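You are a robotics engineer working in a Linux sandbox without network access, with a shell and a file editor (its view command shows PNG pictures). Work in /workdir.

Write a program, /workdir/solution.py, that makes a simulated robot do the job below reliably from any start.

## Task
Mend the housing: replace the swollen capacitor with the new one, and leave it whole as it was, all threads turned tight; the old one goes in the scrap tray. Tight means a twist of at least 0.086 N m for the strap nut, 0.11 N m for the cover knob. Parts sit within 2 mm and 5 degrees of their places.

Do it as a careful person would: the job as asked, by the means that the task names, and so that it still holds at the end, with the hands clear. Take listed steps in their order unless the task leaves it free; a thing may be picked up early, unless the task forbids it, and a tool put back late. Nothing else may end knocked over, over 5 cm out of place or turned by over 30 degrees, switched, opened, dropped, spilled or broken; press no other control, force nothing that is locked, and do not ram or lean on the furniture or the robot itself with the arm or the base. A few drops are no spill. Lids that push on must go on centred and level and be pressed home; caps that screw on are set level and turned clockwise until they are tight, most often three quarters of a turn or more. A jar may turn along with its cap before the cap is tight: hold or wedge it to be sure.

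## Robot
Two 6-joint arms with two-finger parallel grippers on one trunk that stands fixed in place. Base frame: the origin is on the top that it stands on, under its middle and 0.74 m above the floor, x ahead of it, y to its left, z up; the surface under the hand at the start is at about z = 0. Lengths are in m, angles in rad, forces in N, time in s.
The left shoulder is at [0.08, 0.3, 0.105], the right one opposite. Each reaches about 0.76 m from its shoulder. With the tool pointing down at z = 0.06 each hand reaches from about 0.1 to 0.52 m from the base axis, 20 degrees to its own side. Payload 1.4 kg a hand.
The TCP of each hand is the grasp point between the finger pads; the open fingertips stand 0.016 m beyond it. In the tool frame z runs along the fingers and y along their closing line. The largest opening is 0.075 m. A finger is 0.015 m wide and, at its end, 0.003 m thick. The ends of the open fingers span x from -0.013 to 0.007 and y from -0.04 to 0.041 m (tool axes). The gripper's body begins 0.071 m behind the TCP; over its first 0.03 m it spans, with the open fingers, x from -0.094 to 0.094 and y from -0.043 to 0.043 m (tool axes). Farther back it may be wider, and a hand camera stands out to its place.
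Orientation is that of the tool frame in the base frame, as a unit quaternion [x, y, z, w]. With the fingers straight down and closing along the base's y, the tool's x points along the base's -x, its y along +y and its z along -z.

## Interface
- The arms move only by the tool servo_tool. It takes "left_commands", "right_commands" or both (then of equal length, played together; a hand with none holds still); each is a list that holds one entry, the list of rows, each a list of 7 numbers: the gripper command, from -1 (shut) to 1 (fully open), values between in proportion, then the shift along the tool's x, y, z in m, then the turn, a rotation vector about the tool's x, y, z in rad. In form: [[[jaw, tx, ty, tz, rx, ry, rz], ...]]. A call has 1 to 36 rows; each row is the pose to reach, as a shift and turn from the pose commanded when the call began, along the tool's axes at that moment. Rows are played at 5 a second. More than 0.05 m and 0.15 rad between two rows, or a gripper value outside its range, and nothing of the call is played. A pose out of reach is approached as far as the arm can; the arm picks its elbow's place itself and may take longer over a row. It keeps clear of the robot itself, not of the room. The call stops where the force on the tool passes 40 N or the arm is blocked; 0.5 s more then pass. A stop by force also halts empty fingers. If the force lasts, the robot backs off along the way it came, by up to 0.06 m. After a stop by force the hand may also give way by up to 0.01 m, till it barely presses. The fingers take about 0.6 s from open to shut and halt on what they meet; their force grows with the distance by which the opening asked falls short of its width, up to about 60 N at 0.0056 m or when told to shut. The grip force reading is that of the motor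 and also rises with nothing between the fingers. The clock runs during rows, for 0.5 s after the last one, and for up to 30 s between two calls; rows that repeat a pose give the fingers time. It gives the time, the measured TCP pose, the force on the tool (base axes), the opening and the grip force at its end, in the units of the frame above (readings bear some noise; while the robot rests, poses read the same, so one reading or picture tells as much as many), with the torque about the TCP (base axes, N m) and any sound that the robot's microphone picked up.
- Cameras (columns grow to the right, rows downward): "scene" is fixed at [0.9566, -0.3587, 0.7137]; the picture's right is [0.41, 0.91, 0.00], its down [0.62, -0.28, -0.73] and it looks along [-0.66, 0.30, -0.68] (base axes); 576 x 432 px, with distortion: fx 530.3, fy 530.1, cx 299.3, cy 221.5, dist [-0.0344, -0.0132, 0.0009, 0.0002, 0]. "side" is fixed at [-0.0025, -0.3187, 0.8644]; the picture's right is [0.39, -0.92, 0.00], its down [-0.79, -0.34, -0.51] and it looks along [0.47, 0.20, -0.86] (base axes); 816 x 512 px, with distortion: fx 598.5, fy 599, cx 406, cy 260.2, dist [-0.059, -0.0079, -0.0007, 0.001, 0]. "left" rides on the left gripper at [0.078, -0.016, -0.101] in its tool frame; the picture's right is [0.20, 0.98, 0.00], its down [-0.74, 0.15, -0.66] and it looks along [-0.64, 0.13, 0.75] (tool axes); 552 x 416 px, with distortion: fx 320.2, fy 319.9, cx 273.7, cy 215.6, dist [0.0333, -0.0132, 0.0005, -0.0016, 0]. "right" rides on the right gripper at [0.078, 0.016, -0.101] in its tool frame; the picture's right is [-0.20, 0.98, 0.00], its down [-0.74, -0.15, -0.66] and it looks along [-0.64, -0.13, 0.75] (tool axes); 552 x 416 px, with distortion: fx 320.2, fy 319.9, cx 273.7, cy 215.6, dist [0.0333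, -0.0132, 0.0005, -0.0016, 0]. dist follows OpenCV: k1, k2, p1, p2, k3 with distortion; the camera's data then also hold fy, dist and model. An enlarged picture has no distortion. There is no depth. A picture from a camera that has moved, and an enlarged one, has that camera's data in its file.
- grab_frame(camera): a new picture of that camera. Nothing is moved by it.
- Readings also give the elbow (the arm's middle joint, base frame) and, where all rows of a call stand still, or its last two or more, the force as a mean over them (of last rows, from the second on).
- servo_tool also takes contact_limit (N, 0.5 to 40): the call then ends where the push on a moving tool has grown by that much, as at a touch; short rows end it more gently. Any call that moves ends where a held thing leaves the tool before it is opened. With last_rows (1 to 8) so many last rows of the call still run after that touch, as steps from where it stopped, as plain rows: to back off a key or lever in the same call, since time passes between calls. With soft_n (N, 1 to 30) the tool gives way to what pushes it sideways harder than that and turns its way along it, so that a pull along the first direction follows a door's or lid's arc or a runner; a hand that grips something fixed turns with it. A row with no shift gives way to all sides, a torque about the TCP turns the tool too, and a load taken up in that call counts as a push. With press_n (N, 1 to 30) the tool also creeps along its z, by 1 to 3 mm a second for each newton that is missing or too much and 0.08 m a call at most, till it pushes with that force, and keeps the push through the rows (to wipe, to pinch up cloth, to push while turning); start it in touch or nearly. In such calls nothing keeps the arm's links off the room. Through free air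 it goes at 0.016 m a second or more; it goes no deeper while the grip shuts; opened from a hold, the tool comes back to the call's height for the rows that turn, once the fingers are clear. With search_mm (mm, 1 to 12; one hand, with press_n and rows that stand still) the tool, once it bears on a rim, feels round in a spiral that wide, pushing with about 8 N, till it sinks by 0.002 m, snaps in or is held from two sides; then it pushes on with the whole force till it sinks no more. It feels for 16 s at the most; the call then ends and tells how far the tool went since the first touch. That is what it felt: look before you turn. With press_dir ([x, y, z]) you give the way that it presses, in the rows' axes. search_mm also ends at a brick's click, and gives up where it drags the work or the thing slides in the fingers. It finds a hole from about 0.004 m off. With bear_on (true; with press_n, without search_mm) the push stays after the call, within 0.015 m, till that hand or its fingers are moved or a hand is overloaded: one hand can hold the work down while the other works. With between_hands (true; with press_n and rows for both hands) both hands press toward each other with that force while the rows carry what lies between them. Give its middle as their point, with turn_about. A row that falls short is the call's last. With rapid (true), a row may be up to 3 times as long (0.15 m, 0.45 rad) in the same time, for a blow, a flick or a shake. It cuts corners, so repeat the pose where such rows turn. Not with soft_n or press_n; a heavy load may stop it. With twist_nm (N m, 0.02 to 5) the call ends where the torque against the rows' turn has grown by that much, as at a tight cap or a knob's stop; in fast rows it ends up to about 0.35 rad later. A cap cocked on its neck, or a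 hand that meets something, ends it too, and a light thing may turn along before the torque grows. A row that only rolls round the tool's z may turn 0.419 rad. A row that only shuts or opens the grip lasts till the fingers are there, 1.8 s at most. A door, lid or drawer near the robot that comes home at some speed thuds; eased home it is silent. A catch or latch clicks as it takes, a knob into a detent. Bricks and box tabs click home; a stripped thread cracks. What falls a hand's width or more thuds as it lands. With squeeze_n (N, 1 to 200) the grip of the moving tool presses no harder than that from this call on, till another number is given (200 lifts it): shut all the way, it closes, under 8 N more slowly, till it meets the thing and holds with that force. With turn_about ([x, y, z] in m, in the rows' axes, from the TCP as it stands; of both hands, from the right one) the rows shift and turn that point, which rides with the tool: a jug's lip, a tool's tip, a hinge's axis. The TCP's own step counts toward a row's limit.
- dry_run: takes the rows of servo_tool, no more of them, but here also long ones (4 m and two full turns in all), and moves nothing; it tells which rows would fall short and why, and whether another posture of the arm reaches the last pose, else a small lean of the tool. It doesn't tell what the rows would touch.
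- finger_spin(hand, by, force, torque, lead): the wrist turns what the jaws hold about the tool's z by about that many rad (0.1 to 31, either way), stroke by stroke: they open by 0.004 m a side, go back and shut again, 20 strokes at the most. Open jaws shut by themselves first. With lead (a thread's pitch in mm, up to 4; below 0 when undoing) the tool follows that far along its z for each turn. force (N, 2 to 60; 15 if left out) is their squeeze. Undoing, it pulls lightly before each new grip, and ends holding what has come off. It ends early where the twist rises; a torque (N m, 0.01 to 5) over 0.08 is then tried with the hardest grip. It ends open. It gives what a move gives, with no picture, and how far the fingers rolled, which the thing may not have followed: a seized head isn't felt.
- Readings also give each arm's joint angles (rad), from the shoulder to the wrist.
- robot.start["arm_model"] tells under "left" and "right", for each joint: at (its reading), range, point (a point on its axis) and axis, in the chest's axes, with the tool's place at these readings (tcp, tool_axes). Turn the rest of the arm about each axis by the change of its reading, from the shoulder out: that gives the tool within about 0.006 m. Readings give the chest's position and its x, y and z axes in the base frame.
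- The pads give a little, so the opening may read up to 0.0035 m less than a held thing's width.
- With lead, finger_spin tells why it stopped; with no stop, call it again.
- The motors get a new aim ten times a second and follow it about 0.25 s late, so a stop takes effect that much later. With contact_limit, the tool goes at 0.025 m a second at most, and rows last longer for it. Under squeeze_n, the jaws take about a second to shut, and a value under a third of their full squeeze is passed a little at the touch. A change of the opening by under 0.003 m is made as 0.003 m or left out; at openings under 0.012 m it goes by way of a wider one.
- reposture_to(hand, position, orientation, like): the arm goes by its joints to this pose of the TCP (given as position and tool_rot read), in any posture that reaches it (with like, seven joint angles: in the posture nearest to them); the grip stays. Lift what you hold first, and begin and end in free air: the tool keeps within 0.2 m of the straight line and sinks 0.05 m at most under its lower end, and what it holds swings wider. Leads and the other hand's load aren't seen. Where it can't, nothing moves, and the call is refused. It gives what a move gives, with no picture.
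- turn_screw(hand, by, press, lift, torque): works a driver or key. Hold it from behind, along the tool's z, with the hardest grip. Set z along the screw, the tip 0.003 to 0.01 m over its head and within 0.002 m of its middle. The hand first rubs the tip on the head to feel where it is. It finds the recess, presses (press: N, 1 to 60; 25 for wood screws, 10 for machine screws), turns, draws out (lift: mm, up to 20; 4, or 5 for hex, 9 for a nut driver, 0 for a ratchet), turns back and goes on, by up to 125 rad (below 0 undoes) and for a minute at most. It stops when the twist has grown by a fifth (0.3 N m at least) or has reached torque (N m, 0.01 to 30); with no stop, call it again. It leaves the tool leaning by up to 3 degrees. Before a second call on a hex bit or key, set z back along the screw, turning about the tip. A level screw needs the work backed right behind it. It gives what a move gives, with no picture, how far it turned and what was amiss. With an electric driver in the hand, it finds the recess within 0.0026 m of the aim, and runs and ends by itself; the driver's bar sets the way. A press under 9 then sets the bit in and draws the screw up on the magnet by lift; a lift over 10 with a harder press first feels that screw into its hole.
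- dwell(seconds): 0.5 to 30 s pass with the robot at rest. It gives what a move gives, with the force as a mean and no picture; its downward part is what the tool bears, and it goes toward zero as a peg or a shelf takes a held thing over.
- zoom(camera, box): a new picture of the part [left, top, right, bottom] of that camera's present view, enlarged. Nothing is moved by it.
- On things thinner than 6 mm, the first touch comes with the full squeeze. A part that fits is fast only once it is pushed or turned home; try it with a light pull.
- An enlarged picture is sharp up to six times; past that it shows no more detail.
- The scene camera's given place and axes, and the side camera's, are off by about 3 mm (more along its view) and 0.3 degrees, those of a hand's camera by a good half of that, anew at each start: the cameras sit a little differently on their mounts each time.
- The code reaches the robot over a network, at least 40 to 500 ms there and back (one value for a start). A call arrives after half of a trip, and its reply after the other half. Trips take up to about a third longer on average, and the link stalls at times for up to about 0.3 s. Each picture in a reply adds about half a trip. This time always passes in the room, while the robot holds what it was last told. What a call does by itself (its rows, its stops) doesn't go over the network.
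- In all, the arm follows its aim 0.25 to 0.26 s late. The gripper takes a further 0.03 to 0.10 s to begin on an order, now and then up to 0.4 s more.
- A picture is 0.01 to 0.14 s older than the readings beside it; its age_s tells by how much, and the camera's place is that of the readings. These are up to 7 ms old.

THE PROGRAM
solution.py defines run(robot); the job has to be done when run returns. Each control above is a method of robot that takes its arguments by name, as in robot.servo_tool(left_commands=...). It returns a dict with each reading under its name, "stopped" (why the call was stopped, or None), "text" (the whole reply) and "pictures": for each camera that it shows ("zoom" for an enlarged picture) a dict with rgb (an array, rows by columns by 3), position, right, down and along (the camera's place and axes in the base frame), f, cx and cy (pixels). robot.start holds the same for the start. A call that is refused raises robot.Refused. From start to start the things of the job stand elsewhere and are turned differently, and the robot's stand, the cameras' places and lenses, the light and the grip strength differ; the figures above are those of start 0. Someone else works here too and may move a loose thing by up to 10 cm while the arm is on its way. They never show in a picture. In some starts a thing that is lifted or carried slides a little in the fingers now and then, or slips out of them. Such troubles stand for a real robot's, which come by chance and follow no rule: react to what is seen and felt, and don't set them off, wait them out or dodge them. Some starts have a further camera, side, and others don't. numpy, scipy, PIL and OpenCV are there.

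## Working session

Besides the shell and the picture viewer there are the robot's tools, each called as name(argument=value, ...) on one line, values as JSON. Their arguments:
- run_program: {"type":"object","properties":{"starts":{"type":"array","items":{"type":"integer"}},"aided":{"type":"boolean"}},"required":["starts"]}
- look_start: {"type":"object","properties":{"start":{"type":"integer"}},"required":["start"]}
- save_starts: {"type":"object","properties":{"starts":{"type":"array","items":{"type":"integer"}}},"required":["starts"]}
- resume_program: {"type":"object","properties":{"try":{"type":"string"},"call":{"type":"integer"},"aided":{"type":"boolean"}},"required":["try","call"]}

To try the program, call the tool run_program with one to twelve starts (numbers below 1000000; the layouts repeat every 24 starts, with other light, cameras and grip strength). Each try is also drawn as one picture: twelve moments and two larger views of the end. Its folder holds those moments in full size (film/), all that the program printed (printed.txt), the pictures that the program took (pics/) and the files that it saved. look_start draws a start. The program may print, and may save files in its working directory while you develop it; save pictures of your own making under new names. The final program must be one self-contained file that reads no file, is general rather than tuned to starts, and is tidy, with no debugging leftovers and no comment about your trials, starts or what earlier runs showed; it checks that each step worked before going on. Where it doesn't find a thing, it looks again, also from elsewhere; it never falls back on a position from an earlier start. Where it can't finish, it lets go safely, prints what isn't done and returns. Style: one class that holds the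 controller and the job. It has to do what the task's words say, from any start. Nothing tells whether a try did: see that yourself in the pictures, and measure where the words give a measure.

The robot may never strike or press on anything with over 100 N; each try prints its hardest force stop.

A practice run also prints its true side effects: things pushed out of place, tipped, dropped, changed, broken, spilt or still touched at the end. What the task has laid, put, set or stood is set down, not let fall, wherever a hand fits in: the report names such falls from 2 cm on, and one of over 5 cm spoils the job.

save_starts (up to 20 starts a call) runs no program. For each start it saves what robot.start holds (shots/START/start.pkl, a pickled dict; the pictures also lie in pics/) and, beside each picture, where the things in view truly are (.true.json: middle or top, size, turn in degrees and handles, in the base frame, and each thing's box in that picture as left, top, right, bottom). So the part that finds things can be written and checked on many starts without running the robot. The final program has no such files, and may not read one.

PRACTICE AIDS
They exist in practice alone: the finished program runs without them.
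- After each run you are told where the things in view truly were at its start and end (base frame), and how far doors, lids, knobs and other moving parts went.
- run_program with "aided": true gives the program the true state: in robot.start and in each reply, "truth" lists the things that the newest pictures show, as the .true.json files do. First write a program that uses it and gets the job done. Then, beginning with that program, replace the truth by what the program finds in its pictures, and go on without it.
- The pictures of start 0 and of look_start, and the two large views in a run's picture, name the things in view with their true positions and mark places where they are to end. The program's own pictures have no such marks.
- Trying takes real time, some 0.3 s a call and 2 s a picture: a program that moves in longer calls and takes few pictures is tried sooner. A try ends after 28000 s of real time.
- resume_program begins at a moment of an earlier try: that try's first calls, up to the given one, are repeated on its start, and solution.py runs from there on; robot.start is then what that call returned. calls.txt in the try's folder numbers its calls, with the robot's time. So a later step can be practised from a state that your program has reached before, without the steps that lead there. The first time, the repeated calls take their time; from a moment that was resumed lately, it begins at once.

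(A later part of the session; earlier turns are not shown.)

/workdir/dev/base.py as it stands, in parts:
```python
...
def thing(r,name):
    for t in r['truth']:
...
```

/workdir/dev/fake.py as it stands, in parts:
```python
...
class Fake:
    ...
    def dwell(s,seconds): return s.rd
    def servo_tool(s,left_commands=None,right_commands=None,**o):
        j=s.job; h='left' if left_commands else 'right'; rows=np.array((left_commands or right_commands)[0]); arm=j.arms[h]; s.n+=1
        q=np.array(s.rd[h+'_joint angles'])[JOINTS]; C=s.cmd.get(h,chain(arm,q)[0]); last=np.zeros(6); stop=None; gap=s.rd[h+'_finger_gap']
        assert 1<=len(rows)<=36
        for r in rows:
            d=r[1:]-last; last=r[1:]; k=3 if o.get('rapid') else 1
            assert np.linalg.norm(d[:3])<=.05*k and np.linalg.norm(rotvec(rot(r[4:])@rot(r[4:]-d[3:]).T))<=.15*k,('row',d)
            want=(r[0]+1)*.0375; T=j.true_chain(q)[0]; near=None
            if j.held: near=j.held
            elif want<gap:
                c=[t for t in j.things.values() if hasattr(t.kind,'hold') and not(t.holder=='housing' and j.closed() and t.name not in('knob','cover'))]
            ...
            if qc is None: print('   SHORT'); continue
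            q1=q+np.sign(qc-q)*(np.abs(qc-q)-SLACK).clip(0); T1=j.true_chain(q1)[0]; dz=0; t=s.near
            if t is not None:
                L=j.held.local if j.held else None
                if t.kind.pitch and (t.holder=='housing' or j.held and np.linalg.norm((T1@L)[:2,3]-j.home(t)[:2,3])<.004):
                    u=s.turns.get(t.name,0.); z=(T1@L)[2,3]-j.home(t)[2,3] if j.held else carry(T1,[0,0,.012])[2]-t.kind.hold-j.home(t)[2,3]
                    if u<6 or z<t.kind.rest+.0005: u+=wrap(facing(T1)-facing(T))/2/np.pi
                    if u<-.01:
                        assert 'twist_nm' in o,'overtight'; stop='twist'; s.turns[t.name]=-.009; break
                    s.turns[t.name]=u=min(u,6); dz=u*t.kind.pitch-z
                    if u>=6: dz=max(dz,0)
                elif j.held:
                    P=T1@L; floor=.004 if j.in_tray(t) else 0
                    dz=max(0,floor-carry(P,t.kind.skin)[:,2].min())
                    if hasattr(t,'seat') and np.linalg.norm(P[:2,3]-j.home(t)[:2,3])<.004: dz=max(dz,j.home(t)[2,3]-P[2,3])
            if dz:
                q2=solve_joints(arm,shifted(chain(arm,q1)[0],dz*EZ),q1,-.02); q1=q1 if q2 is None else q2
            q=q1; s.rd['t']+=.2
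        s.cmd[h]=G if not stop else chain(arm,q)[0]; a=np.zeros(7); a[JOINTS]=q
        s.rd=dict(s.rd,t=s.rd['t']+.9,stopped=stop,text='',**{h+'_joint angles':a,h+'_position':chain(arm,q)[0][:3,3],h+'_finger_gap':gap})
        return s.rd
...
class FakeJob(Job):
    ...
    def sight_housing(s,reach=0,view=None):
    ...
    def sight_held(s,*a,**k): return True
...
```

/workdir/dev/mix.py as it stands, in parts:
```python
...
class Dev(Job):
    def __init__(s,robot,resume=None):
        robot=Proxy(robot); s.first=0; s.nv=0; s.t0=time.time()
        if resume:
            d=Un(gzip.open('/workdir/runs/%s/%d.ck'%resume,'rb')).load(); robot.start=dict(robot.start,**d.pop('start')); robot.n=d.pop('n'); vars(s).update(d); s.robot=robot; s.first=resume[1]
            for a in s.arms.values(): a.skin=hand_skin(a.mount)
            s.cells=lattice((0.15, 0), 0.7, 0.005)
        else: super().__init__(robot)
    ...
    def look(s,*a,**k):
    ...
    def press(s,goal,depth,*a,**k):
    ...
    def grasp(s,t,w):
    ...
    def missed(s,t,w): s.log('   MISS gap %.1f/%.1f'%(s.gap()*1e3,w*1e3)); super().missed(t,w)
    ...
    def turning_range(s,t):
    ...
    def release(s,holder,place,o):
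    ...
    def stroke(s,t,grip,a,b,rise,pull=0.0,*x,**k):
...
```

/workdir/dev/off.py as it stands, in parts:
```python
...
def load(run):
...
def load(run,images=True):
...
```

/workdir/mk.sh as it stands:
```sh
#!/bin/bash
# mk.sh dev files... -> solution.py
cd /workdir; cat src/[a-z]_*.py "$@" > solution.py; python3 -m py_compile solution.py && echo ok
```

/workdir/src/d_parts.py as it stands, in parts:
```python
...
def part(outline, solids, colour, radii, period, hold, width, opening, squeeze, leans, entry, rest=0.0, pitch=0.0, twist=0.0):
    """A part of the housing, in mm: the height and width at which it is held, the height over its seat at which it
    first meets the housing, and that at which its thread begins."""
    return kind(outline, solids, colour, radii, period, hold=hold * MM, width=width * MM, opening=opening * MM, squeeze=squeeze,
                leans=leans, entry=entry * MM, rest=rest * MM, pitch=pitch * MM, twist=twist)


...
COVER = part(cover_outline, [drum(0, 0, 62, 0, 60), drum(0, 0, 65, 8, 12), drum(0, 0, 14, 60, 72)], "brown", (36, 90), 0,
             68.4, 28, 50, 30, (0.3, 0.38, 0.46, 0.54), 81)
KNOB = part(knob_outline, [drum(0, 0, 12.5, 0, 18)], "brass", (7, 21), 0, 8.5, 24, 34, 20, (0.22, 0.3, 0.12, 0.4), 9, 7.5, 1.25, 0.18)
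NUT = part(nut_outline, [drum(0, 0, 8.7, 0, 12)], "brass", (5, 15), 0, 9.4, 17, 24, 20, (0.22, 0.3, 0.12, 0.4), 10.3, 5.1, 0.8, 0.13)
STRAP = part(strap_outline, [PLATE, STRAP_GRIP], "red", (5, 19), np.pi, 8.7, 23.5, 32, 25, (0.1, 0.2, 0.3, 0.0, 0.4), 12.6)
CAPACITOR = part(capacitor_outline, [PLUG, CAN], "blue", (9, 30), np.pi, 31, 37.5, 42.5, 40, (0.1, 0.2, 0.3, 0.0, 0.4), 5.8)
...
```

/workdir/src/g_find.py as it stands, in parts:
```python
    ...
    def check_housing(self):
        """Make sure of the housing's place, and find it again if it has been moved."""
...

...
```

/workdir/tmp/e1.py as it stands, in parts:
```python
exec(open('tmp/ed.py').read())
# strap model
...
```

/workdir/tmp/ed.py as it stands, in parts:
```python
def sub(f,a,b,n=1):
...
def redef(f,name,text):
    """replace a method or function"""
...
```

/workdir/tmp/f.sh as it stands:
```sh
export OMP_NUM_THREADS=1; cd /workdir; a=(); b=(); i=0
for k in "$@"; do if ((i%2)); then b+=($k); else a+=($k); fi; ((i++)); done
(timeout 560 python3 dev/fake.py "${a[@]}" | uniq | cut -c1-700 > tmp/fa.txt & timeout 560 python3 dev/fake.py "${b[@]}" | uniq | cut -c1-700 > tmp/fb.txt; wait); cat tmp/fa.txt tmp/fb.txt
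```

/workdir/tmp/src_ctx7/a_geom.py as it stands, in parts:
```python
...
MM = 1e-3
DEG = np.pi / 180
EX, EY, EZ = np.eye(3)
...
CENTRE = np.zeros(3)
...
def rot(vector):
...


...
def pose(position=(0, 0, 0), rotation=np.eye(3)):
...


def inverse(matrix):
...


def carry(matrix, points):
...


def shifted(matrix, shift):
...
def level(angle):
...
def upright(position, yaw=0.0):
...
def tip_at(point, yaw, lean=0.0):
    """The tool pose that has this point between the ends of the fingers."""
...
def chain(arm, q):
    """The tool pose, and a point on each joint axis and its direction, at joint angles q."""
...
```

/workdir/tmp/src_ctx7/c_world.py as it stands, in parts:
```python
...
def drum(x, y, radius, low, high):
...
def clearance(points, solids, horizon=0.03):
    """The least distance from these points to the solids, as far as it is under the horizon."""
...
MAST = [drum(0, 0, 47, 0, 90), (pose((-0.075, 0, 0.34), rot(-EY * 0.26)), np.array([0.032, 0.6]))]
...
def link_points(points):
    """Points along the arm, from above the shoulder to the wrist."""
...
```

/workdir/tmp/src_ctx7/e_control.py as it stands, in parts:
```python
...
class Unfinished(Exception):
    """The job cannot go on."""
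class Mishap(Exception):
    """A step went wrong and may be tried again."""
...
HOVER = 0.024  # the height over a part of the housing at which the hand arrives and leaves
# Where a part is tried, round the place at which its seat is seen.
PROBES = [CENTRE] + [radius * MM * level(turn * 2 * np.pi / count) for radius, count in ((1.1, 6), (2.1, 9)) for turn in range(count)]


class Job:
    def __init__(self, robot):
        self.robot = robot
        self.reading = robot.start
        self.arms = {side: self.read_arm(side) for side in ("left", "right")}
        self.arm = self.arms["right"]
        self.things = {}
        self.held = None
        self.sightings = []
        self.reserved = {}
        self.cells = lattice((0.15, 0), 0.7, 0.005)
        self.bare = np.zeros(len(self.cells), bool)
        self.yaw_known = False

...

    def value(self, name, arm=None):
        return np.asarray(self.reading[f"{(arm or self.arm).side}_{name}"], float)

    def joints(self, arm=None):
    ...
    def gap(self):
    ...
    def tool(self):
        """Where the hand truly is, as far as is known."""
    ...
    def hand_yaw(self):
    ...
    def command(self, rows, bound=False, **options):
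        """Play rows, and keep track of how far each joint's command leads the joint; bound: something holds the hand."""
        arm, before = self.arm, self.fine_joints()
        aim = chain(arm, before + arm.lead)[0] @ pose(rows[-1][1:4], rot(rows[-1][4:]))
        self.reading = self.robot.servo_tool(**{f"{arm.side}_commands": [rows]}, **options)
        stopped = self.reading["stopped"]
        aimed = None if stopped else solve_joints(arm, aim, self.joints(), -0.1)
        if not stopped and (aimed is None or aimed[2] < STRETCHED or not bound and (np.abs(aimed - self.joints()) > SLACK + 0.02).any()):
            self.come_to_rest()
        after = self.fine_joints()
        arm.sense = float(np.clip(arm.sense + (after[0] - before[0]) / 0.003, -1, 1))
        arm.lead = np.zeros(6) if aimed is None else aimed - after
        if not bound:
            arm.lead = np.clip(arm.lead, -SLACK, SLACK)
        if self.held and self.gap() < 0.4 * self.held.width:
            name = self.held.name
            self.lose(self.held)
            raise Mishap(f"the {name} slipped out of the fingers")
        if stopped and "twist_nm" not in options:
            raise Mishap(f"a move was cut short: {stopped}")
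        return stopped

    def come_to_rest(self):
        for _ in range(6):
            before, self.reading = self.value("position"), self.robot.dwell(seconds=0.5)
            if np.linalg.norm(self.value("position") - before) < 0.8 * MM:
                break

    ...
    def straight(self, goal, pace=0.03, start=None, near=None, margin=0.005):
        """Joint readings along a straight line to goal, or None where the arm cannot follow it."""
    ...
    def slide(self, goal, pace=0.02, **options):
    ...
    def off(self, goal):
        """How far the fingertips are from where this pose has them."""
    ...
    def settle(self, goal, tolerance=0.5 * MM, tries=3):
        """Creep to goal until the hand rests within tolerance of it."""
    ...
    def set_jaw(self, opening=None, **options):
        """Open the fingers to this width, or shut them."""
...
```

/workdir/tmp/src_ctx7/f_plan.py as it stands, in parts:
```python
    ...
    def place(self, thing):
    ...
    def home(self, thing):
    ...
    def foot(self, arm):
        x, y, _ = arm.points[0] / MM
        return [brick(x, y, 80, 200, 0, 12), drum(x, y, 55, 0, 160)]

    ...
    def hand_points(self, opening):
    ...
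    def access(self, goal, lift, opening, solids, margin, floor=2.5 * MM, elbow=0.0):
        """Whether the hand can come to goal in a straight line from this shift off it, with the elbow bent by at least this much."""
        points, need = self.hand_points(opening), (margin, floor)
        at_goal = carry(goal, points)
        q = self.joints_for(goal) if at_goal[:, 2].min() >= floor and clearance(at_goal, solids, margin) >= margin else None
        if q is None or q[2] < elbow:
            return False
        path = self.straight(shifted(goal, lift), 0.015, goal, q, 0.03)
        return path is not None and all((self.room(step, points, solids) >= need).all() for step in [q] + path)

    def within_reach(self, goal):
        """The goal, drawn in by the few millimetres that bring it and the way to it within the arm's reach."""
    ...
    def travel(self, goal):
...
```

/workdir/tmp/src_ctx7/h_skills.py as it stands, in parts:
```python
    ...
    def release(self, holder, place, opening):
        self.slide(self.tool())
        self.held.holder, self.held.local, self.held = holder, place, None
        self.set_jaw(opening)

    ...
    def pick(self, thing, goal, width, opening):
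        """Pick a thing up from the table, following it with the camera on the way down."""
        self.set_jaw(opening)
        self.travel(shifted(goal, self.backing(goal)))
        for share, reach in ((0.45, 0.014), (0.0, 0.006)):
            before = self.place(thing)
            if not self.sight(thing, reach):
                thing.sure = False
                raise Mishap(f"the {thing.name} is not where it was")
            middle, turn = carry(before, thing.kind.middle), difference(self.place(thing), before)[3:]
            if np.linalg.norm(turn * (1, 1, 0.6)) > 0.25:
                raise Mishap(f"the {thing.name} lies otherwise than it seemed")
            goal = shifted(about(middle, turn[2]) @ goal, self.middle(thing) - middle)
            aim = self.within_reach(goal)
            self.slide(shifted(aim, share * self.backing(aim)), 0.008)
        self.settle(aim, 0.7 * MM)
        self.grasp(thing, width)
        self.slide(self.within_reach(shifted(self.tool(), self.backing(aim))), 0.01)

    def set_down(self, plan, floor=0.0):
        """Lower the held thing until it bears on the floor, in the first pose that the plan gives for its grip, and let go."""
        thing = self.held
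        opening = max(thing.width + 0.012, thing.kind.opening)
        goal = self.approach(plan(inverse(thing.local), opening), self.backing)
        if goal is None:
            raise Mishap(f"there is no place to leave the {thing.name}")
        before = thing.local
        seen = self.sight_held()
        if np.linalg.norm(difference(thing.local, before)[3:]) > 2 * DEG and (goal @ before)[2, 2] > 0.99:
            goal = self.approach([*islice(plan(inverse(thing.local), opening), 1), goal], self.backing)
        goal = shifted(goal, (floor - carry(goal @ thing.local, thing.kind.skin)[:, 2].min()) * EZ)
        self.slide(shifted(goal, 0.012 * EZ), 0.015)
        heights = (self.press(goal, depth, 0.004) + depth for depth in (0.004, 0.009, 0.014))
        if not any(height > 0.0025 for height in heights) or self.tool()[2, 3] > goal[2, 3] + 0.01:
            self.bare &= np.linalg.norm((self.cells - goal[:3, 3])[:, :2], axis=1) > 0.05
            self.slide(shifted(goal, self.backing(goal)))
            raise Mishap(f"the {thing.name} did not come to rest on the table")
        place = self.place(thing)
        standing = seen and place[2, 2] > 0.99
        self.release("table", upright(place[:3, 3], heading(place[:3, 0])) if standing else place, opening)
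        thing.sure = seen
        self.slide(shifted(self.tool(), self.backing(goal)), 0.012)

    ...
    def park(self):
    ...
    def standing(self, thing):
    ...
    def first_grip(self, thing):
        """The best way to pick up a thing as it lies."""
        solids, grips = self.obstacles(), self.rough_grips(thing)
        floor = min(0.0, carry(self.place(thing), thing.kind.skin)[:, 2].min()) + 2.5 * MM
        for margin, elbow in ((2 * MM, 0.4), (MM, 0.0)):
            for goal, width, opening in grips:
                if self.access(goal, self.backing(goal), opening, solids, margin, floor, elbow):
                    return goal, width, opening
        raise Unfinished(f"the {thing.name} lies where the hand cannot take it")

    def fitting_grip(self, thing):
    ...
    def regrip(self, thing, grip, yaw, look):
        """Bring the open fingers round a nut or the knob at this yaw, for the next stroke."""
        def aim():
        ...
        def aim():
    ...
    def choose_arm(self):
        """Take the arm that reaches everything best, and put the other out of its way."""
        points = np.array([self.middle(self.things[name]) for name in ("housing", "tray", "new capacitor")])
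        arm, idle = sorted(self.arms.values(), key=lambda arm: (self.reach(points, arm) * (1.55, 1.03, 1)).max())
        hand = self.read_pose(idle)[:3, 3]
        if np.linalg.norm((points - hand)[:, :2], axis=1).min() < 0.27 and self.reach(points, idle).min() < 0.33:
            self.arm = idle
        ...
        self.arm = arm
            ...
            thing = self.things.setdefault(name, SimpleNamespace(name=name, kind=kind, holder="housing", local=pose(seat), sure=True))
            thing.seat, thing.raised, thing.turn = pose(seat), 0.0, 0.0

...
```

```bash
cd /workdir && cat > tmp/q.py <<'E'
exec(open('/workdir/dev/fake.py').read().split("if __name__")[0])
import re
D=pickle.load(open('runs/037_start80/dry.pkl','rb'))
j=FakeJob(8); j.arm=a=j.arms['left']
pos=[];neg=[]
for path,t in D:
    m=re.search(r"row (\d+): the arm would meet the robot's body",t)
    if m: k=int(m.group(1))-1; pos.append(path[k]); neg+=path[max(0,k-3):k-1] if k>1 else []
    elif 'short' not in t and 'REF' not in t: neg+=[path[-1],path[-4]]
print(len(pos),len(neg)); print([t[:300] for p,t in D if 'body' in t][:2])
H=j.hand_points(.052)
def feats(q):
    T,P,A=chain(a,q); h=carry(T,H); b=a.points[0]
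    def seg(X,p,r):
        u=r-p; s=((X-p)@u/(u@u)).clip(0,1); return np.linalg.norm(X-p-s[:,None]*u,axis=1).min()
    wr=np.vstack([np.linspace(P[3],P[4],4),np.linspace(P[4],T[:3,3]-0.07*T[:3,2],6)]); fa=np.linspace(P[2],P[3],8)[3:]
    return [clearance(h,j.foot(a),1),clearance(wr,j.foot(a),1),clearance(fa,j.foot(a),1),seg(h,P[1],P[2]),seg(wr,P[1],P[2]),seg(h,P[2],P[3]),clearance(h,MAST,1),clearance(link_points(P),MAST,1)]
Fp=np.array([feats(q) for q in pos]); Fn=np.array([feats(q) for q in neg])
np.set_printoptions(precision=2,suppress=True)
for q,f in sorted(zip(pos,Fp),key=lambda x:x[1][0]): print(q,(f*1e3).round().astype(int))
print('neg percentiles'); print((np.percentile(Fn,[0,2,10,50],axis=0)*1e3).round()); print(np.percentile(np.array(neg)[:,2],[50,90,98,100]))
for q in([1.83,-0.57,2.58,0.81,0.62,-1.18],[1.11,-0.32,2.58,0.41,1.52,-0.02]): print((np.array(feats(np.array(q)))*1e3).round())
print(a.low,a.high,a.points)
E
python3 tmp/q.py
```

```text
39 800
["left hand would fall short: row 26, 27, 28, 29, 30 (row 26: the arm would meet the robot's body; short by 0.005 m and 0.017 rad; no clear posture reaches the last pose from here; it does with the tool turned by [-0.14, 0.07, -0.209] rad about the base axes)", "left hand would fall short: row 30 (row 30: the arm would meet the robot's body; short by 0.008 m and 0.035 rad; no clear posture reaches the last pose from here; it does with the tool turned by [-0.192, 0.175, -0.052] rad about the base axes)"]
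[ 0.35 -0.75  2.46  1.04  1.01 -0.78] [ -4  74 149  40 119  79 180 279]
[ 1.26 -0.72  2.47  0.86  1.16 -0.54] [ -3  98 150  39 141  84  65 169]
[-0.44 -0.83  2.47  0.9   0.97 -0.64] [ -3  89 142  39 140  78 300 197]
[ 0.71 -0.81  2.46  1.14  0.99 -0.91] [ -2  60 145  41 108  79 134 242]
[ 1.98 -1.02  2.51  1.12  2.19  0.74] [ -1  42 127  43  97  77 101 184]
[-0.09 -0.74  2.47  1.05  0.94 -0.85] [  0  75 148  40 119  77 242 256]
[ 2.19 -0.83  2.54  1.11  1.76  0.53] [  0  41 136  57  81  89  98 158]
[-0.01 -0.63  2.59  1.04  1.45 -0.73] [  3  54 129  53  89  90 255 266]
[ 2.41 -0.75  2.44  1.27  1.21 -1.12] [  6  50 152  51  96  85 147 172]
[ 1.56 -0.71  2.49  1.02  0.95 -0.87] [  6  80 149  46 121  77  48 145]
[ 1.92 -0.6   2.39  1.26  1.53 -0.51] [  7  47 165  43  95  90  70 119]
[ 2.2  -0.67  2.42  1.26  1.44 -0.81] [  8  48 159  51  95  90 118 142]
[ 2.13 -0.45  2.52  1.    1.59  0.43] [ 13  68 139  63 103  90  57 103]
[ 0.23 -0.65  2.46  1.19  1.7   0.93] [ 13  57 155  51  99  90 159 275]
[ 2.03 -0.67  2.43  1.24  1.32 -1.11] [ 13  59 158  54 103  88 105 132]
[ 1.33 -0.75  2.54  0.67  1.08 -0.49] [ 14 115 140  49 156  82  38 155]
[ 2.55 -0.52  2.47  1.31  2.18  1.58] [ 15  63 149  52 100  78  83 177]
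[ 1.89 -0.67  2.48  1.25  2.12  1.41] [ 15  62 152  55 101  80  97 134]
[ 1.36 -0.56  2.42  1.11  1.47 -0.74] [ 16  75 160  70 115  90  81 156]
[ 2.67 -0.61  2.46  1.19  1.51 -0.9 ] [ 16  60 154  53 101  90 139 195]
[ 1.21 -0.49  2.53  1.02  1.43 -1.24] [ 17  90 139  78 125  90  73 166]
[ 1.39 -0.56  2.44  1.21  1.59  0.6 ] [ 17  51 157  55  93  90  89 155]
[ 2.25 -0.54  2.45  1.2   1.6   0.9 ] [ 18  63 155  54 104  90  94 130]
[ 1.71 -0.65  2.46  1.23  2.    1.34] [ 19  66 155  57 105  84  94 134]
[ 2.09 -0.72  2.51  1.1   1.95  0.99] [ 19  64 146  63 102  85  64 137]
[ 0.53 -0.61  2.44  1.28  1.62  1.41] [ 20  69 157  58 112  90 129 271]
[ 2.21 -0.6   2.45  1.28  1.36 -1.6 ] [ 23  74 156  60 113  89 104 137]
[ 1.61 -0.65  2.3   1.32  1.56 -0.1 ] [ 27  46 173  31 106  90  85 146]
[ 1.24 -0.44  2.49  1.21  2.03  1.78] [ 27  85 144  71 120  83  45 167]
[ 1.24 -0.53  2.51  1.17  1.47 -1.86] [ 28  95 143  64 131  90  82 172]
[ 2.39 -0.53  2.47  1.22  2.2   1.49] [ 30  77 150  67 114  77  66 151]
[ 1.59 -0.68  2.68  0.52  0.89 -0.7 ] [ 36 114 111  78 158  75  14 121]
[ 1.78 -0.53  2.42  1.2   1.75  1.42] [ 39  89 159  77 128  89  72 108]
[ 1.27 -0.5   2.4   1.2   1.18 -1.43] [ 43  91 162  79 129  85  68 167]
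[ 1.96 -0.62  2.58  0.38  1.4  -0.13] [ 50 138 132  86 182  89 -14  93]
[ 2.06 -0.4   2.07  0.88  1.89  0.27] [ 81 183 204 135 237  87 -18  59]
[ 1.96 -0.35  1.97  1.2   1.54 -0.53] [ 81 156 214 111 207  90 -16  59]
[ 1.61 -0.07  1.7   1.25  1.68  0.75] [178 222 234 201 252  90   2  86]
[1.37 0.03 1.83 1.16 1.66 1.32] [189 237 219 222 252  90 -16 134]
neg percentiles
[[-10.  34.  64.  34.  82.  63. -18.  54.]
 [  1.  56. 102.  48. 106.  67.  13.  71.]
 [ 19.  79. 137.  64. 122.  74.  32. 100.]
 [ 81. 142. 173. 125. 183.  87. 108. 190.]]
[2.31 2.54 2.71 2.88]
[ 46. 114. 129.  99. 151.  66.  73. 100.]
[ 34. 114. 126.  79. 181.  90.  87. 152.]
[-2.58 -1.54  0.03 -1.54  0.03 -2.06] [3.02 2.06 3.05 1.54 3.11 2.06] [[0.06 0.3  0.06]
 [0.08 0.3  0.11]
 [0.19 0.3  0.34]
 [0.44 0.3  0.35]
 [0.48 0.3  0.28]
 [0.44 0.3  0.25]]
```

```bash
cd /workdir && for r in runs/03[0-3]*; do [ -f $r/trace.txt ] && { echo $r; awk '/STEP 10 /{f=1} /STEP 11 /{f=0} f' $r/trace.txt | grep -E "press .* rests|heard" | sed -e 's/  */ /g' | cut -c1-90 | head -12;  awk '/STEP 14 /{f=1} /STEP 15 /{f=0} f' $r/trace.txt | grep -E "press .* rests" | sed -e 's/  */ /g' | cut -c1-90 | head -6; }; done
```

```text
runs/030_start0
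282 618 call None heard: snap F [ 1.5 2.5 16.2] Tz 0.01
runs/031_start12
296 652 call None heard: snap F [-1.1 2.3 15.1] Tz -0.02
runs/031_start19
runs/031_start6
runs/031_start8
325 606 call None heard: snap F [-0.4 0.8 18.7] Tz -0.01
runs/032_start1
331 699 call None heard: snap F [-1.2 -0.2 12.1] Tz 0.01
runs/032_start11
328 680 call None heard: snap F [ 1.6 0.1 14.7] Tz 0.01
runs/032_start17
306 565 call None heard: snap F [ 2.9 -0.6 14.4] Tz 0.01
runs/032_start19
runs/032_start20
392 681 call None heard: snap F [ 0.3 -1.8 18.2] Tz -0.01
runs/032_start3
374 701 call None heard: snap F [ 0.3 -0.7 13.8] Tz 0.01
runs/032_start6
398 719 call None heard: snap F [-1. 0.4 15. ] Tz -0.04
runs/032_start7
334 605 call None heard: snap F [ 0.4 1. 16.7] Tz 0.06
runs/033_start72
294 527 press 7 -> 3.2 off [-0.6 0.3] F [2.9 2.3 7.5] rests
295 530 call None heard: snap F [ 0. -0.7 11.2]
295 530 press 22 -> -1.9 off [-0.9 -0.3] F [ 0. -0.7 11.2] rests
471 851 press 0 -> -0.4 off [-0.1 -0.2] F [ 1.9 1.4 -0.4] rests
472 854 press 3 -> 5.0 off [-0.1 0.3] F [ 1.1 -0.1 5.3] rests
478 862 press 0 -> -0.4 off [-0.7 -0.3] F [2.6 2.6 0.1] rests
479 865 press 3 -> 0.4 off [-0.8 0.3] F [0.9 1. 2.1] rests
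runs/033_start73
330 675 press 7 -> 2.8 off [0.7 0.3] F [ 2. -1.1 8.8] rests
331 678 press 22 -> 0.9 off [0.4 1.5] F [ 0.4 -0.5 13.9] rests
377 737 press 7 -> 4.2 off [ 0.4 -0. ] F [ 1.7 -0.4 8.2] rests
378 740 press 22 -> 1.1 off [-0.2 0.5] F [ 0.7 0. 13. ] rests
424 798 press 7 -> 3.1 off [0.5 0.4] F [-0.1 -0.7 7.7] rests
425 800 call None heard: snap F [ 0.7 -1.7 14.2]
425 800 press 22 -> -1.5 off [0.6 1.1] F [ 0.7 -1.7 14.2] rests
795 1491 press 0 -> -1.4 off [-0.1 0.2] F [ 1.9 -0.3 0.4] rests
796 1494 press 3 -> 4.9 off [0.3 0.1] F [ 0.7 -0.3 5.7] rests
802 1503 press 0 -> -1.6 off [-0.7 1. ] F [ 1.9 -0.5 0.9] rests
803 1506 press 3 -> 5.2 off [-1. 0.2] F [ 0.2 -0.5 6.8] rests
809 1515 press 0 -> -0.3 off [-0.7 0.7] F [ 3.6 -1.1 0. ] rests
810 1518 press 3 -> 5.4 off [-0.1 -0.9] F [-0.7 -1.3 6.9] rests
runs/033_start77
357 694 press 7 -> 3.1 off [-0.2 0.8] F [ 1.1 -0.8 9.2] rests
358 697 call None heard: snap F [-0.2 -0.2 15.2]
358 697 press 22 -> -1.3 off [-0.3 1.4] F [-0.2 -0.2 15.2] rests
562 1088 press 0 -> -2.1 off [-2. -0.4] F [ 2.5 -0.2 0.3] rests
563 1090 press 3 -> 4.6 off [-0.8 0.4] F [ 1.8 -0.1 7.6] rests
569 1100 press 0 -> -0.2 off [ 0. -0.4] F [ 3.4 -0.6 -0.2] rests
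570 1102 press 3 -> 4.9 off [-2.5 0.6] F [ 1. -0.3 8.1] rests
576 1111 press 0 -> -1.0 off [-1. 0.3] F [ 1.9 -0.9 -0.1] rests
577 1114 press 3 -> 4.9 off [-1.5 0.4] F [ 0.7 -0.6 9.1] rests
runs/033_start80
runs/033_start83
354 719 press 7 -> 5.3 off [-0.1 0.1] F [0.2 0.2 6. ] rests
360 726 press 7 -> 3.8 off [-0.5 0.3] F [ 1.7 -1. 8.8] rests
361 728 call None heard: snap F [ 0.7 -0.5 13.5]
361 728 press 22 -> -0.4 off [-1.1 0.8] F [ 0.7 -0.5 13.5] rests
581 1141 press 0 -> 0.3 off [ 0.7 -0.3] F [ 2.3 -2.9 0.4] rests
582 1144 press 3 -> 5.7 off [ 0.7 -0.6] F [ 0.5 -1.2 5.4] rests
588 1154 press 0 -> 1.1 off [ 1.4 -1.5] F [ 0.3 -2.2 -0.2] rests
589 1157 press 3 -> 21.8 off [ 2.2 -3. ] F [-1.6 2. 11. ] rests
595 1165 press 0 -> 0.1 off [-0.5 -0.8] F [ 0.7 -0.6 -1.4] rests
596 1168 press 3 -> 4.6 off [ 1.1 -2.4] F [0.7 0.1 4.9] rests
runs/033_start91
323 585 press 7 -> 5.1 off [-0.8 0.2] F [ 1.6 -0.8 9.2] rests
329 590 press 7 -> 6.1 off [-1.4 0.8] F [-2.4 -0.6 6.4] rests
335 596 press 7 -> 6.1 off [-1.6 0.8] F [ 3.2 -1.2 11.2] rests
343 602 press 7 -> 2.3 off [-0.6 -0.7] F [ 0.8 -1.7 7.9] rests
344 605 call None heard: snap F [ 0.4 -1.4 14.8]
344 605 press 22 -> -2.3 off [-1.3 0.3] F [ 0.4 -1.4 14.8] rests
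546 947 press 0 -> -0.5 off [-1.4 -0.3] F [3.8 1.4 0.5] rests
547 950 press 3 -> -0.3 off [0.5 0.4] F [-0.8 -0.2 1.6] rests
```

```bash
cd /workdir && rm -rf tmp/src_ctx8 && cp -r src tmp/src_ctx8 && cat > tmp/e.py <<'E'
exec(open('tmp/ed.py').read())
# control
sub('e','''# Where a part is tried, round the place at which its seat is seen.
PROBES = [CENTRE] + [radius * MM * level(turn * 2 * np.pi / count) for radius, count in ((1.1, 6), (2.1, 9)) for turn in range(count)]
''','''# Steps round a seat that has been missed, in ever other directions and slowly widening.
PROBES = [(1 + count / 12) * level(2.4 * count) for count in range(13)]
''')
sub('e','''        self.reserved = {}
''','''        self.reserved = {}
        self.barred = []
        self.sounds = ""
''')
sub('e','''        self.reading = self.robot.servo_tool(**{f"{arm.side}_commands": [rows]}, **options)
''','''        self.receive(self.robot.servo_tool(**{f"{arm.side}_commands": [rows]}, **options))
''')
sub('e','''            before, self.reading = self.value("position"), self.robot.dwell(seconds=0.5)
''','''            before = self.value("position")
            self.receive(self.robot.dwell(seconds=0.5))
''')
sub('e','''    def value(self, name, arm=None):
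''','''    def receive(self, reading):
        self.reading = reading
        self.sounds += str(reading.get("heard", ""))

    def value(self, name, arm=None):
''')
# barred postures
sub('f','''        path = self.straight(shifted(goal, lift), 0.015, goal, q, 0.03)
        return path is not None and all(''','''        path = self.straight(shifted(goal, lift), 0.015, goal, q, 0.03)
        if path is None or any(np.abs(step - posture).max() < 0.2 for step in path for posture in self.barred):
            return False
        return all(''')
sub('f','drum(x, y, 55, 0, 160)','drum(x, y, 68, 0, 160)')
sub('h','''        self.settle(aim, 0.7 * MM)
        self.grasp(thing, width)
''','''        self.settle(aim, 0.7 * MM)
        if self.off(aim) > 0.006 or not self.standing(thing):
            self.barred.append(self.joints())
        if self.off(aim) > 0.006:
            self.missed(thing, width)
        self.grasp(thing, width)
        self.barred = []
''')
sub('h','''            self.bare &= np.linalg.norm((self.cells - goal[:3, 3])[:, :2], axis=1) > 0.05
''','''            self.bare &= np.linalg.norm((self.cells - goal[:3, 3])[:, :2], axis=1) > 0.05
            self.barred.append(self.joints())
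''')
sub('h','''        self.held.holder, self.held.local, self.held = holder, place, None
''','''        self.held.holder, self.held.local, self.held, self.barred = holder, place, None, []
''')
sub('h','''        raise Unfinished(f"the {thing.name} lies where the hand cannot take it")
''','''        if self.barred:
            self.barred = []
            return self.first_grip(thing)
        raise Unfinished(f"the {thing.name} lies where the hand cannot take it")
''')
redef('h','seat','''
    def probe(self, thing):
        """The next step round a part's seat."""
        thing.misses += 1
        return PROBES[thing.misses % len(PROBES)]

    def seat(self, thing, aim, rests):
        """Lower the held part onto its seat, feeling round for it; aim gives the part's place, rests whether it has got there."""
        kind = thing.kind
        over = (kind.entry + 0.006) * EZ
        self.travel(shifted(aim() @ inverse(thing.local), over + 0.002 * EZ))
        for count in range(3 if kind is COVER else 7):
            if count % 2 == 0:
                view = self.look(self.place(thing)[:3, 3] * (1, 1, 0) + 0.05 * EZ, 0.075) if kind is not COVER else None
                if not self.sight_held():
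                    break
                if view and not self.sight_housing(view=view):
                    self.check_housing()
            goal = aim() @ inverse(thing.local)
            if count:
                goal = shifted(goal, self.probe(thing) * (1.1 * MM if kind is CAPACITOR else 1.5 * MM))
            if self.straight(goal) is None:
                break
            self.slide(shifted(goal, over - 0.003 * EZ), 0.005)
            self.settle(shifted(goal, over - 0.003 * EZ), 0.35 * MM)
            if rests(goal):
                return
            self.slide(shifted(self.tool(), (goal[2, 3] - self.tool()[2, 3]) * EZ + over), 0.008, bound=True)
        self.park()
        raise Mishap(f"the {thing.name} does not go onto its seat")
''')
redef('h','fit','''
    def plug_in(self, goal):
        """Press the capacitor into its socket; tells whether it has snapped in or holds against a light pull."""
        self.sounds = ""
        if self.press(goal, 0.007) > CAPACITOR.entry - MM:
            return False
        if self.press(goal, 0.022) < 2.5 * MM and "snap" in self.sounds:
            return True
        return self.press(goal, 0.03) < 2.5 * MM and ("snap" in self.sounds or self.press(goal, -0.007) < 0.003)

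    def hang_on(self, goal):
        """Lower the strap over its studs; tells whether it lies on the pillars."""
        return self.press(goal, -0.007) < STRAP.entry - 2.2 * MM and self.press(goal, 0.003) < 1.8 * MM

    def close(self, goal):
        """Lower the cover over the post, and rock it about the post until its skirt finds the rim; tells whether it did."""
        if self.press(goal, -0.03, 0.01) > 0.034 or self.press(goal, -0.014, 0.005) > 0.018:
            return False
        boss, rocked = carry(self.home(self.held), COVER.hold * EZ), goal
        for _ in range(10):
            if self.press(rocked, -0.001) < 3.8 * MM and self.press(rocked, 0.003) < 1.8 * MM:
                return True
            self.slide(shifted(self.tool(), 0.005 * EZ), 0.005, bound=True)
            rocked = pose(boss, rot(1.5 * DEG * self.probe(self.held))) @ pose(-boss) @ goal
            self.slide(shifted(rocked, 0.011 * EZ), 0.005, bound=True)
        return False

    def fit(self, thing):
        """Put the held capacitor, strap or cover in its place."""
        rests = self.plug_in if thing.kind is CAPACITOR else self.hang_on if thing.kind is STRAP else self.close
        self.seat(thing, lambda: self.home(thing) @ upright(CENTRE, thing.turn), rests)
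        self.release("housing", thing.seat, thing.kind.opening)
''')
redef('h','tighten','''
    def resists(self, thing, grip, yaw, squeeze):
        """Turn a thread on from this yaw in short steps until it bears its full twist; tells whether it does."""
        self.set_jaw(squeeze_n=squeeze)
        if self.gap() < 0.7 * thing.kind.width:
            self.missed(thing, thing.kind.width)
        for start in yaw - 0.12 * np.arange(9):
            self.stroke(thing, grip, start, start - 0.12, 0, step=0.1, bound=True)
            if -self.value("wrist_torque") @ self.tool()[:3, 2] > thing.kind.twist:
                return True
        return False

    def tighten(self, thing):
        """Turn a nut or the knob down until a twist stops the hand, and then on until it is felt to be tight."""
        kind = thing.kind
        lean, first, last = self.turning_range(thing)
        grip, hard, stopped = tip_at(kind.hold * EZ, 0, lean), 0, None
        for count in range(int(3 * kind.rest / kind.pitch * 2 * np.pi / (last - first))):
            self.regrip(thing, grip, last, count % 4 == 1)
            squeeze = 40 if hard < 5 else 60
            if stopped:
                if self.resists(thing, grip, last, squeeze):
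                    return self.set_jaw(kind.opening)
                stopped = None
            else:
                drop = min(thing.raised, kind.pitch * (last - first) / (2 * np.pi))
                loose = thing.raised - drop > 0.8 * kind.pitch
                options = dict(squeeze_n=kind.squeeze) if loose else dict(squeeze_n=squeeze, step=0.135, twist_nm=0.7 * kind.twist)
                stopped = self.stroke(thing, grip, last, first, -drop, jaw=-1.0, bound=True, **options) or hard > 6
                if self.gap() < 0.7 * kind.width:
                    self.missed(thing, kind.width)
            thing.raised = max(0.0, thing.raised - kind.pitch * (last - self.hand_yaw()) / (2 * np.pi))
            hard += not thing.raised
        raise Unfinished(f"the {thing.name} does not get tight")
''')
sub('h','thing.seat, thing.raised, thing.turn = pose(seat), 0.0, 0.0','thing.seat, thing.raised, thing.turn, thing.misses = pose(seat), 0.0, 0.0, 0')
sub('d','68.4, 28, 50, 30,','68.4, 28, 50, 45,')
sub('d','1.25, 0.18)','1.25, 0.25)')
sub('d','0.8, 0.13)','0.8, 0.2)')
sub('d','''first meets the housing, and that at which its thread begins."""''','''first meets the housing, and that at which its thread begins. twist is the torque reading at which it counts as tight."""''')
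sub('/workdir/dev/fake.py',"""assert 'twist_nm' in o,'overtight'; stop='twist'; s.turns[t.name]=-.009; break""","""tq=.3; stop='twist' if 'twist_nm' in o else None; s.turns[t.name]=-.009; break""")
sub('/workdir/dev/fake.py',"stop=None; gap=","stop=None; tq=0; gap=")
sub('/workdir/dev/fake.py',"text='',**{","text='',heard='snap',**{h+'_wrist_torque':[0,0,tq],")
sub('/workdir/dev/mix.py',"vars(s).update(d);","vars(s).update(dict(barred=[],sounds=''),**d); [vars(t).setdefault('misses',0) for t in s.things.values()];")
E
python3 tmp/e.py && bash tmp/f.sh 0 1 8 11 3 20
```

```text
0 r OK | sim 960 calls 400 cpu 36 | [r607 l51 ro30 s39 o54] new>r248 ob:0.22/3.0 kno>r358 cov>r346  1:0.22/3.5 nut>r277  2:0.22/3.5 nut>r299 str>r227 old>r264
8 l OK | sim 952 calls 377 cpu 47 | [r203 l56 ro-45 s41 o54] new>r333 ob:0.22/3.7 kno>r364 cov>r435  1:0.30/3.1 nut>r277  2:0.22/3.1 nut>r241 str>r180 old>r553L17
3 l OK | sim 994 calls 415 cpu 46 | [r148 l0 ro79 s90 o54] new>r252L90 [r235 l51 ro-60 s39 o54] new>r241 ob:0.12/3.7 kno>r276 cov>r348  1:0.22/3.1 nut>r361  2:0.22/3.1 nut>r315 str>r240 old>r644L34
1 l OK | sim 1005 calls 423 cpu 44 | [r241 l0 ro-91 s90 o54] new>r255L90 [r237 l51 ro-60 s39 o54] new>r244 ob:0.22/3.3 kno>r362 cov>r241  1:0.22/3.1 nut>r373  2:0.22/3.1 nut>r301 str>r405 old>r603L26
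11 l OK | sim 1044 calls 450 cpu 82 | [r544 l28 ro1 s118 o54] new>r230L90 [r252 l20 ro-0 s110 o54] new>r221L90 [r239 l20 ro-91 s90 o53] new>r255L90 [r228 l51 ro-35 s39 o54] new>r249 ob:0.22/3.3 kno>r357 cov>r241  1:0.22/3.1 nut>r336  2:0.22/3.1 nut>r374 str>r216 old>r208
20 l OK | sim 1079 calls 484 cpu 50 | [r276 l20 ro14 s90 o53] new>r438L90 [r407 l51 ro1 s39 o54] new>r387 ob:0.22/3.7 kno>r334 cov>r421  1:0.22/2.2 nut>r292  2:0.22/2.0 nut>r239 str>r364 old>r550L17
```

```bash
cd /workdir && ./mk.sh dev/mix.py
```

```text
ok
```

run_program(starts=[80,73,98,108,116,99], aided=true)

```text
start 80: the program ran to its end; ended at 992 s after 608 calls; force stops 0; side effects: none; picture: runs/038_start80/film.png
truly, at the start (base frame, m): brown switch housing middle [0.205, 0.049, 0.049], turned 166.0 degrees; housing cover middle [0.205, 0.049, 0.052], turned 166.0 degrees; new capacitor middle [-0.107, 0.168, 0.023], turned 86.0 degrees; cover knob middle [0.205, 0.049, 0.097], turned 166.0 degrees; scrap top [0.261, -0.209, 0.004], turned 122.0 degrees; scrap tray middle [0.261, -0.209, 0.015], turned 122.0 degrees; motor cover board middle [0.134, -0.304, -0.198], turned 135.0 degrees
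truly, at the end (base frame, m): brown switch housing middle [0.205, 0.049, 0.049], turned 166.0 degrees; housing cover middle [0.205, 0.049, 0.052], turned 167.0 degrees; new capacitor middle [0.213, 0.079, 0.037], turned 166.0 degrees; cover knob middle [0.206, -0.05, 0.009], turned -141.0 degrees; swollen capacitor middle [0.258, -0.197, 0.014], turned -158.0 degrees; scrap top [0.261, -0.209, 0.004], turned 122.0 degrees; scrap tray middle [0.261, -0.209, 0.015], turned 122.0 degrees; spares board middle [-0.141, 0.166, 0.01], turned 109.0 degrees; switch housing leaflet middle [-0.184, -0.096, 0.133], turned 140.0 degrees
Trying again: the fingers missed the new capacitor.
Trying again: the knob is not where it was.
Trying again: the knob is not where it was.
Trying again: the knob is not where it was.
Trying again: the knob is not where it was.
Trying again: the knob is not where it was.
Trying again: the knob is not where it was.
Trying again: the knob is not where it was.
Trying again: the knob is not where it was.
Stopped: the knob is not where it was. Not done: fit the knob; clear the hands.

start 73: the program ran to its end; ended at 1379 s after 718 calls; force stops 0; side effects: none; picture: runs/038_start73/film.png
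truly, at the start (base frame, m): brown switch housing middle [0.389, 0.142, 0.049], turned 165.0 degrees; housing cover middle [0.389, 0.142, 0.052], turned 165.0 degrees; new capacitor middle [0.177, 0.089, 0.021], turned 120.0 degrees; cover knob middle [0.389, 0.142, 0.097], turned 165.0 degrees; scrap top [0.641, 0.111, 0.004], turned 171.0 degrees; switch housing leaflet middle [0.493, -0.099, 0.133], turned 179.0 degrees; scrap tray middle [0.641, 0.111, 0.015], turned 171.0 degrees; spares board middle [0.187, 0.046, 0.01], turned -158.0 degrees
truly, at the end (base frame, m): brown switch housing middle [0.389, 0.143, 0.049], turned 165.0 degrees; capacitor strap middle [0.396, 0.173, 0.062], turned 165.0 degrees; housing cover middle [0.389, 0.143, 0.052], turned 177.0 degrees; new capacitor middle [0.397, 0.173, 0.037], turned -15.0 degrees; strap nut middle [0.427, 0.165, 0.064], turned -66.0 degrees; strap nut middle [0.367, 0.181, 0.064], turned -32.0 degrees; cover knob middle [0.389, 0.143, 0.097], turned -83.0 degrees; swollen capacitor middle [0.609, 0.112, 0.014], turned -95.0 degrees; scrap top [0.641, 0.111, 0.004], turned 171.0 degrees; switch housing leaflet middle [0.493, -0.099, 0.133], turned 179.0 degrees; spares board middle [0.187, 0.046, 0.01], turned -158.0 degrees; scrap tray middle [0.641, 0.111, 0.015], turned 171.0 degrees
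Trying again: the cover does not go onto its seat.
The capacitor is replaced and the housing is closed and tight.

start 98: the program ran to its end; ended at 1157 s after 648 calls; force stops 0; side effects: none; picture: runs/038_start98/film.png
truly, at the start (base frame, m): brown switch housing middle [0.352, -0.219, 0.049], turned 27.0 degrees; housing cover middle [0.352, -0.219, 0.052], turned 27.0 degrees; new capacitor middle [0.666, -0.16, 0.017], turned -8.0 degrees; cover knob middle [0.352, -0.219, 0.097], turned 27.0 degrees; scrap top [0.151, -0.096, 0.004], turned -16.0 degrees; switch housing leaflet middle [0.492, 0.151, 0.133], turned 2.0 degrees; scrap tray middle [0.151, -0.096, 0.015], turned -16.0 degrees; spares board middle [0.71, -0.092, 0.01], turned -7.0 degrees
truly, at the end (base frame, m): brown switch housing middle [0.352, -0.218, 0.049], turned 26.0 degrees; housing cover middle [0.352, -0.218, 0.052], turned 38.0 degrees; new capacitor middle [0.366, -0.246, 0.037], turned 26.0 degrees; cover knob middle [0.352, -0.218, 0.097], turned 170.0 degrees; swollen capacitor middle [0.148, -0.101, 0.023], turned -21.0 degrees; scrap top [0.151, -0.096, 0.004], turned -16.0 degrees; switch housing leaflet middle [0.492, 0.151, 0.133], turned 2.0 degrees; scrap tray middle [0.151, -0.096, 0.015], turned -16.0 degrees
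The capacitor is replaced and the housing is closed and tight.

start 108: the program ran to its end; ended at 1189 s after 556 calls; force stops 0; side effects: none; picture: runs/038_start108/film.png
truly, at the start (base frame, m): brown switch housing middle [0.197, 0.032, 0.049], turned -123.0 degrees; housing cover middle [0.197, 0.032, 0.052], turned -123.0 degrees; new capacitor middle [0.267, -0.219, 0.021], turned 130.0 degrees; cover knob middle [0.197, 0.032, 0.097], turned -123.0 degrees; scrap top [0.241, 0.364, 0.004], turned -79.0 degrees; scrap tray middle [0.241, 0.364, 0.015], turned -79.0 degrees; switch housing leaflet middle [0.438, 0.112, 0.133], turned -92.0 degrees; spares board middle [0.227, -0.203, 0.01], turned -105.0 degrees; teal t-shirt middle [0.26, -0.621, 0.002], its own corners (two of the hem, then the upper outer ends) [[0.078, -0.881, 0.002], [0.442, -0.881, 0.003], [0.534, -0.494, 0.003], [-0.014, -0.494, 0.003]], the middle of its top edge [0.26, -0.397, 0.002], 100% lying open
truly, at the end (base frame, m): brown switch housing middle [0.196, 0.033, 0.049], turned -124.0 degrees; housing cover middle [0.196, 0.034, 0.052], turned -129.0 degrees; new capacitor middle [0.17, 0.05, 0.037], turned 56.0 degrees; cover knob middle [0.196, 0.033, 0.097], turned 122.0 degrees; swollen capacitor middle [0.238, 0.364, 0.023], turned -70.0 degrees; scrap top [0.241, 0.364, 0.004], turned -79.0 degrees; switch housing leaflet middle [0.438, 0.112, 0.133], turned -92.0 degrees; spares board middle [0.227, -0.203, 0.01], turned -105.0 degrees; scrap tray middle [0.241, 0.364, 0.015], turned -79.0 degrees; teal t-shirt middle [0.26, -0.621, 0.002], its own corners (two of the hem, then the upper outer ends) [[0.078, -0.881, 0.002],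 [0.442, -0.881, 0.003], [0.534, -0.494, 0.003], [-0.014, -0.494, 0.003]], the middle of its top edge [0.26, -0.397, 0.002], 100% lying open
The capacitor is replaced and the housing is closed and tight.

start 116: the program ran to its end; ended at 1387 s after 699 calls; force stops 0; side effects: none; picture: runs/038_start116/film.png
truly, at the start (base frame, m): brown switch housing middle [0.217, 0.06, 0.049], turned 150.0 degrees; housing cover middle [0.217, 0.06, 0.052], turned 150.0 degrees; new capacitor middle [-0.133, 0.098, 0.021], turned -120.0 degrees; cover knob middle [0.217, 0.06, 0.097], turned 150.0 degrees; scrap top [0.237, -0.227, 0.004], turned 152.0 degrees; scrap tray middle [0.237, -0.227, 0.015], turned 152.0 degrees
truly, at the end (base frame, m): brown switch housing middle [0.217, 0.061, 0.049], turned 150.0 degrees; housing cover middle [0.217, 0.061, 0.052], turned 149.0 degrees; cover knob middle [0.251, -0.025, 0.009], turned 177.0 degrees; swollen capacitor middle [0.217, -0.195, 0.014], turned -174.0 degrees; scrap top [0.237, -0.227, 0.004], turned 152.0 degrees; spares board middle [-0.106, 0.134, 0.01], turned 120.0 degrees; scrap tray middle [0.237, -0.227, 0.015], turned 152.0 degrees; switch housing leaflet middle [-0.179, -0.063, 0.133], turned 135.0 degrees
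Trying again: there is no place to leave the new capacitor.
Trying again: there is no place to leave the new capacitor.
Trying again: the knob is not where it was.
Trying again: the knob is not where it was.
Trying again: the knob is not where it was.
Trying again: the knob is not where it was.
Trying again: the knob is not where it was.
Trying again: the knob is not where it was.
Trying again: the knob is not where it was.
Trying again: the knob is not where it was.
Stopped: the knob is not where it was. Not done: fit the knob; clear the hands.

start 99: the program ran to its end; ended at 1174 s after 700 calls; force stops 0; side effects: none; picture: runs/038_start99/film.png
truly, at the start (base frame, m): brown switch housing middle [0.427, 0.221, 0.049], turned -173.0 degrees; housing cover middle [0.427, 0.221, 0.052], turned -173.0 degrees; new capacitor middle [0.121, 0.164, 0.016], turned -79.0 degrees; cover knob middle [0.427, 0.221, 0.097], turned -173.0 degrees; scrap top [0.644, 0.054, 0.004], turned 174.0 degrees; switch housing leaflet middle [0.412, -0.138, 0.133], turned 177.0 degrees; spares board middle [0.156, 0.074, 0.01], turned 170.0 degrees; scrap tray middle [0.644, 0.054, 0.015], turned 174.0 degrees
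truly, at the end (base frame, m): brown switch housing middle [0.426, 0.221, 0.049], turned -173.0 degrees; capacitor strap middle [0.423, 0.253, 0.062], turned -173.0 degrees; housing cover middle [0.284, 0.116, 0.041], turned 162.0 degrees; new capacitor middle [0.423, 0.252, 0.037], turned -173.0 degrees; strap nut middle [0.453, 0.256, 0.064], turned -32.0 degrees; strap nut middle [0.392, 0.248, 0.064], turned -38.0 degrees; cover knob middle [0.308, 0.236, 0.009], turned 65.0 degrees; swollen capacitor middle [0.648, 0.052, 0.014], turned -113.0 degrees; scrap top [0.644, 0.054, 0.004], turned 174.0 degrees; switch housing leaflet middle [0.412, -0.138, 0.133], turned 177.0 degrees; spares board middle [0.156, 0.073, 0.01], turned 170.0 degrees; scrap tray middle [0.644, 0.054, 0.015], turned 174.0 degrees
Trying again: the new capacitor is not where it was.
Trying again: the cover is not where it was.
Trying again: the cover is not where it was.
Trying again: the cover is not where it was.
Trying again: the cover is not where it was.
Trying again: the cover is not where it was.
Trying again: the cover is not where it was.
Trying again: the cover is not where it was.
Trying again: the cover is not where it was.
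Stopped: the cover is not where it was. Not done: fit the cover; fit the knob; clear the hands.
```

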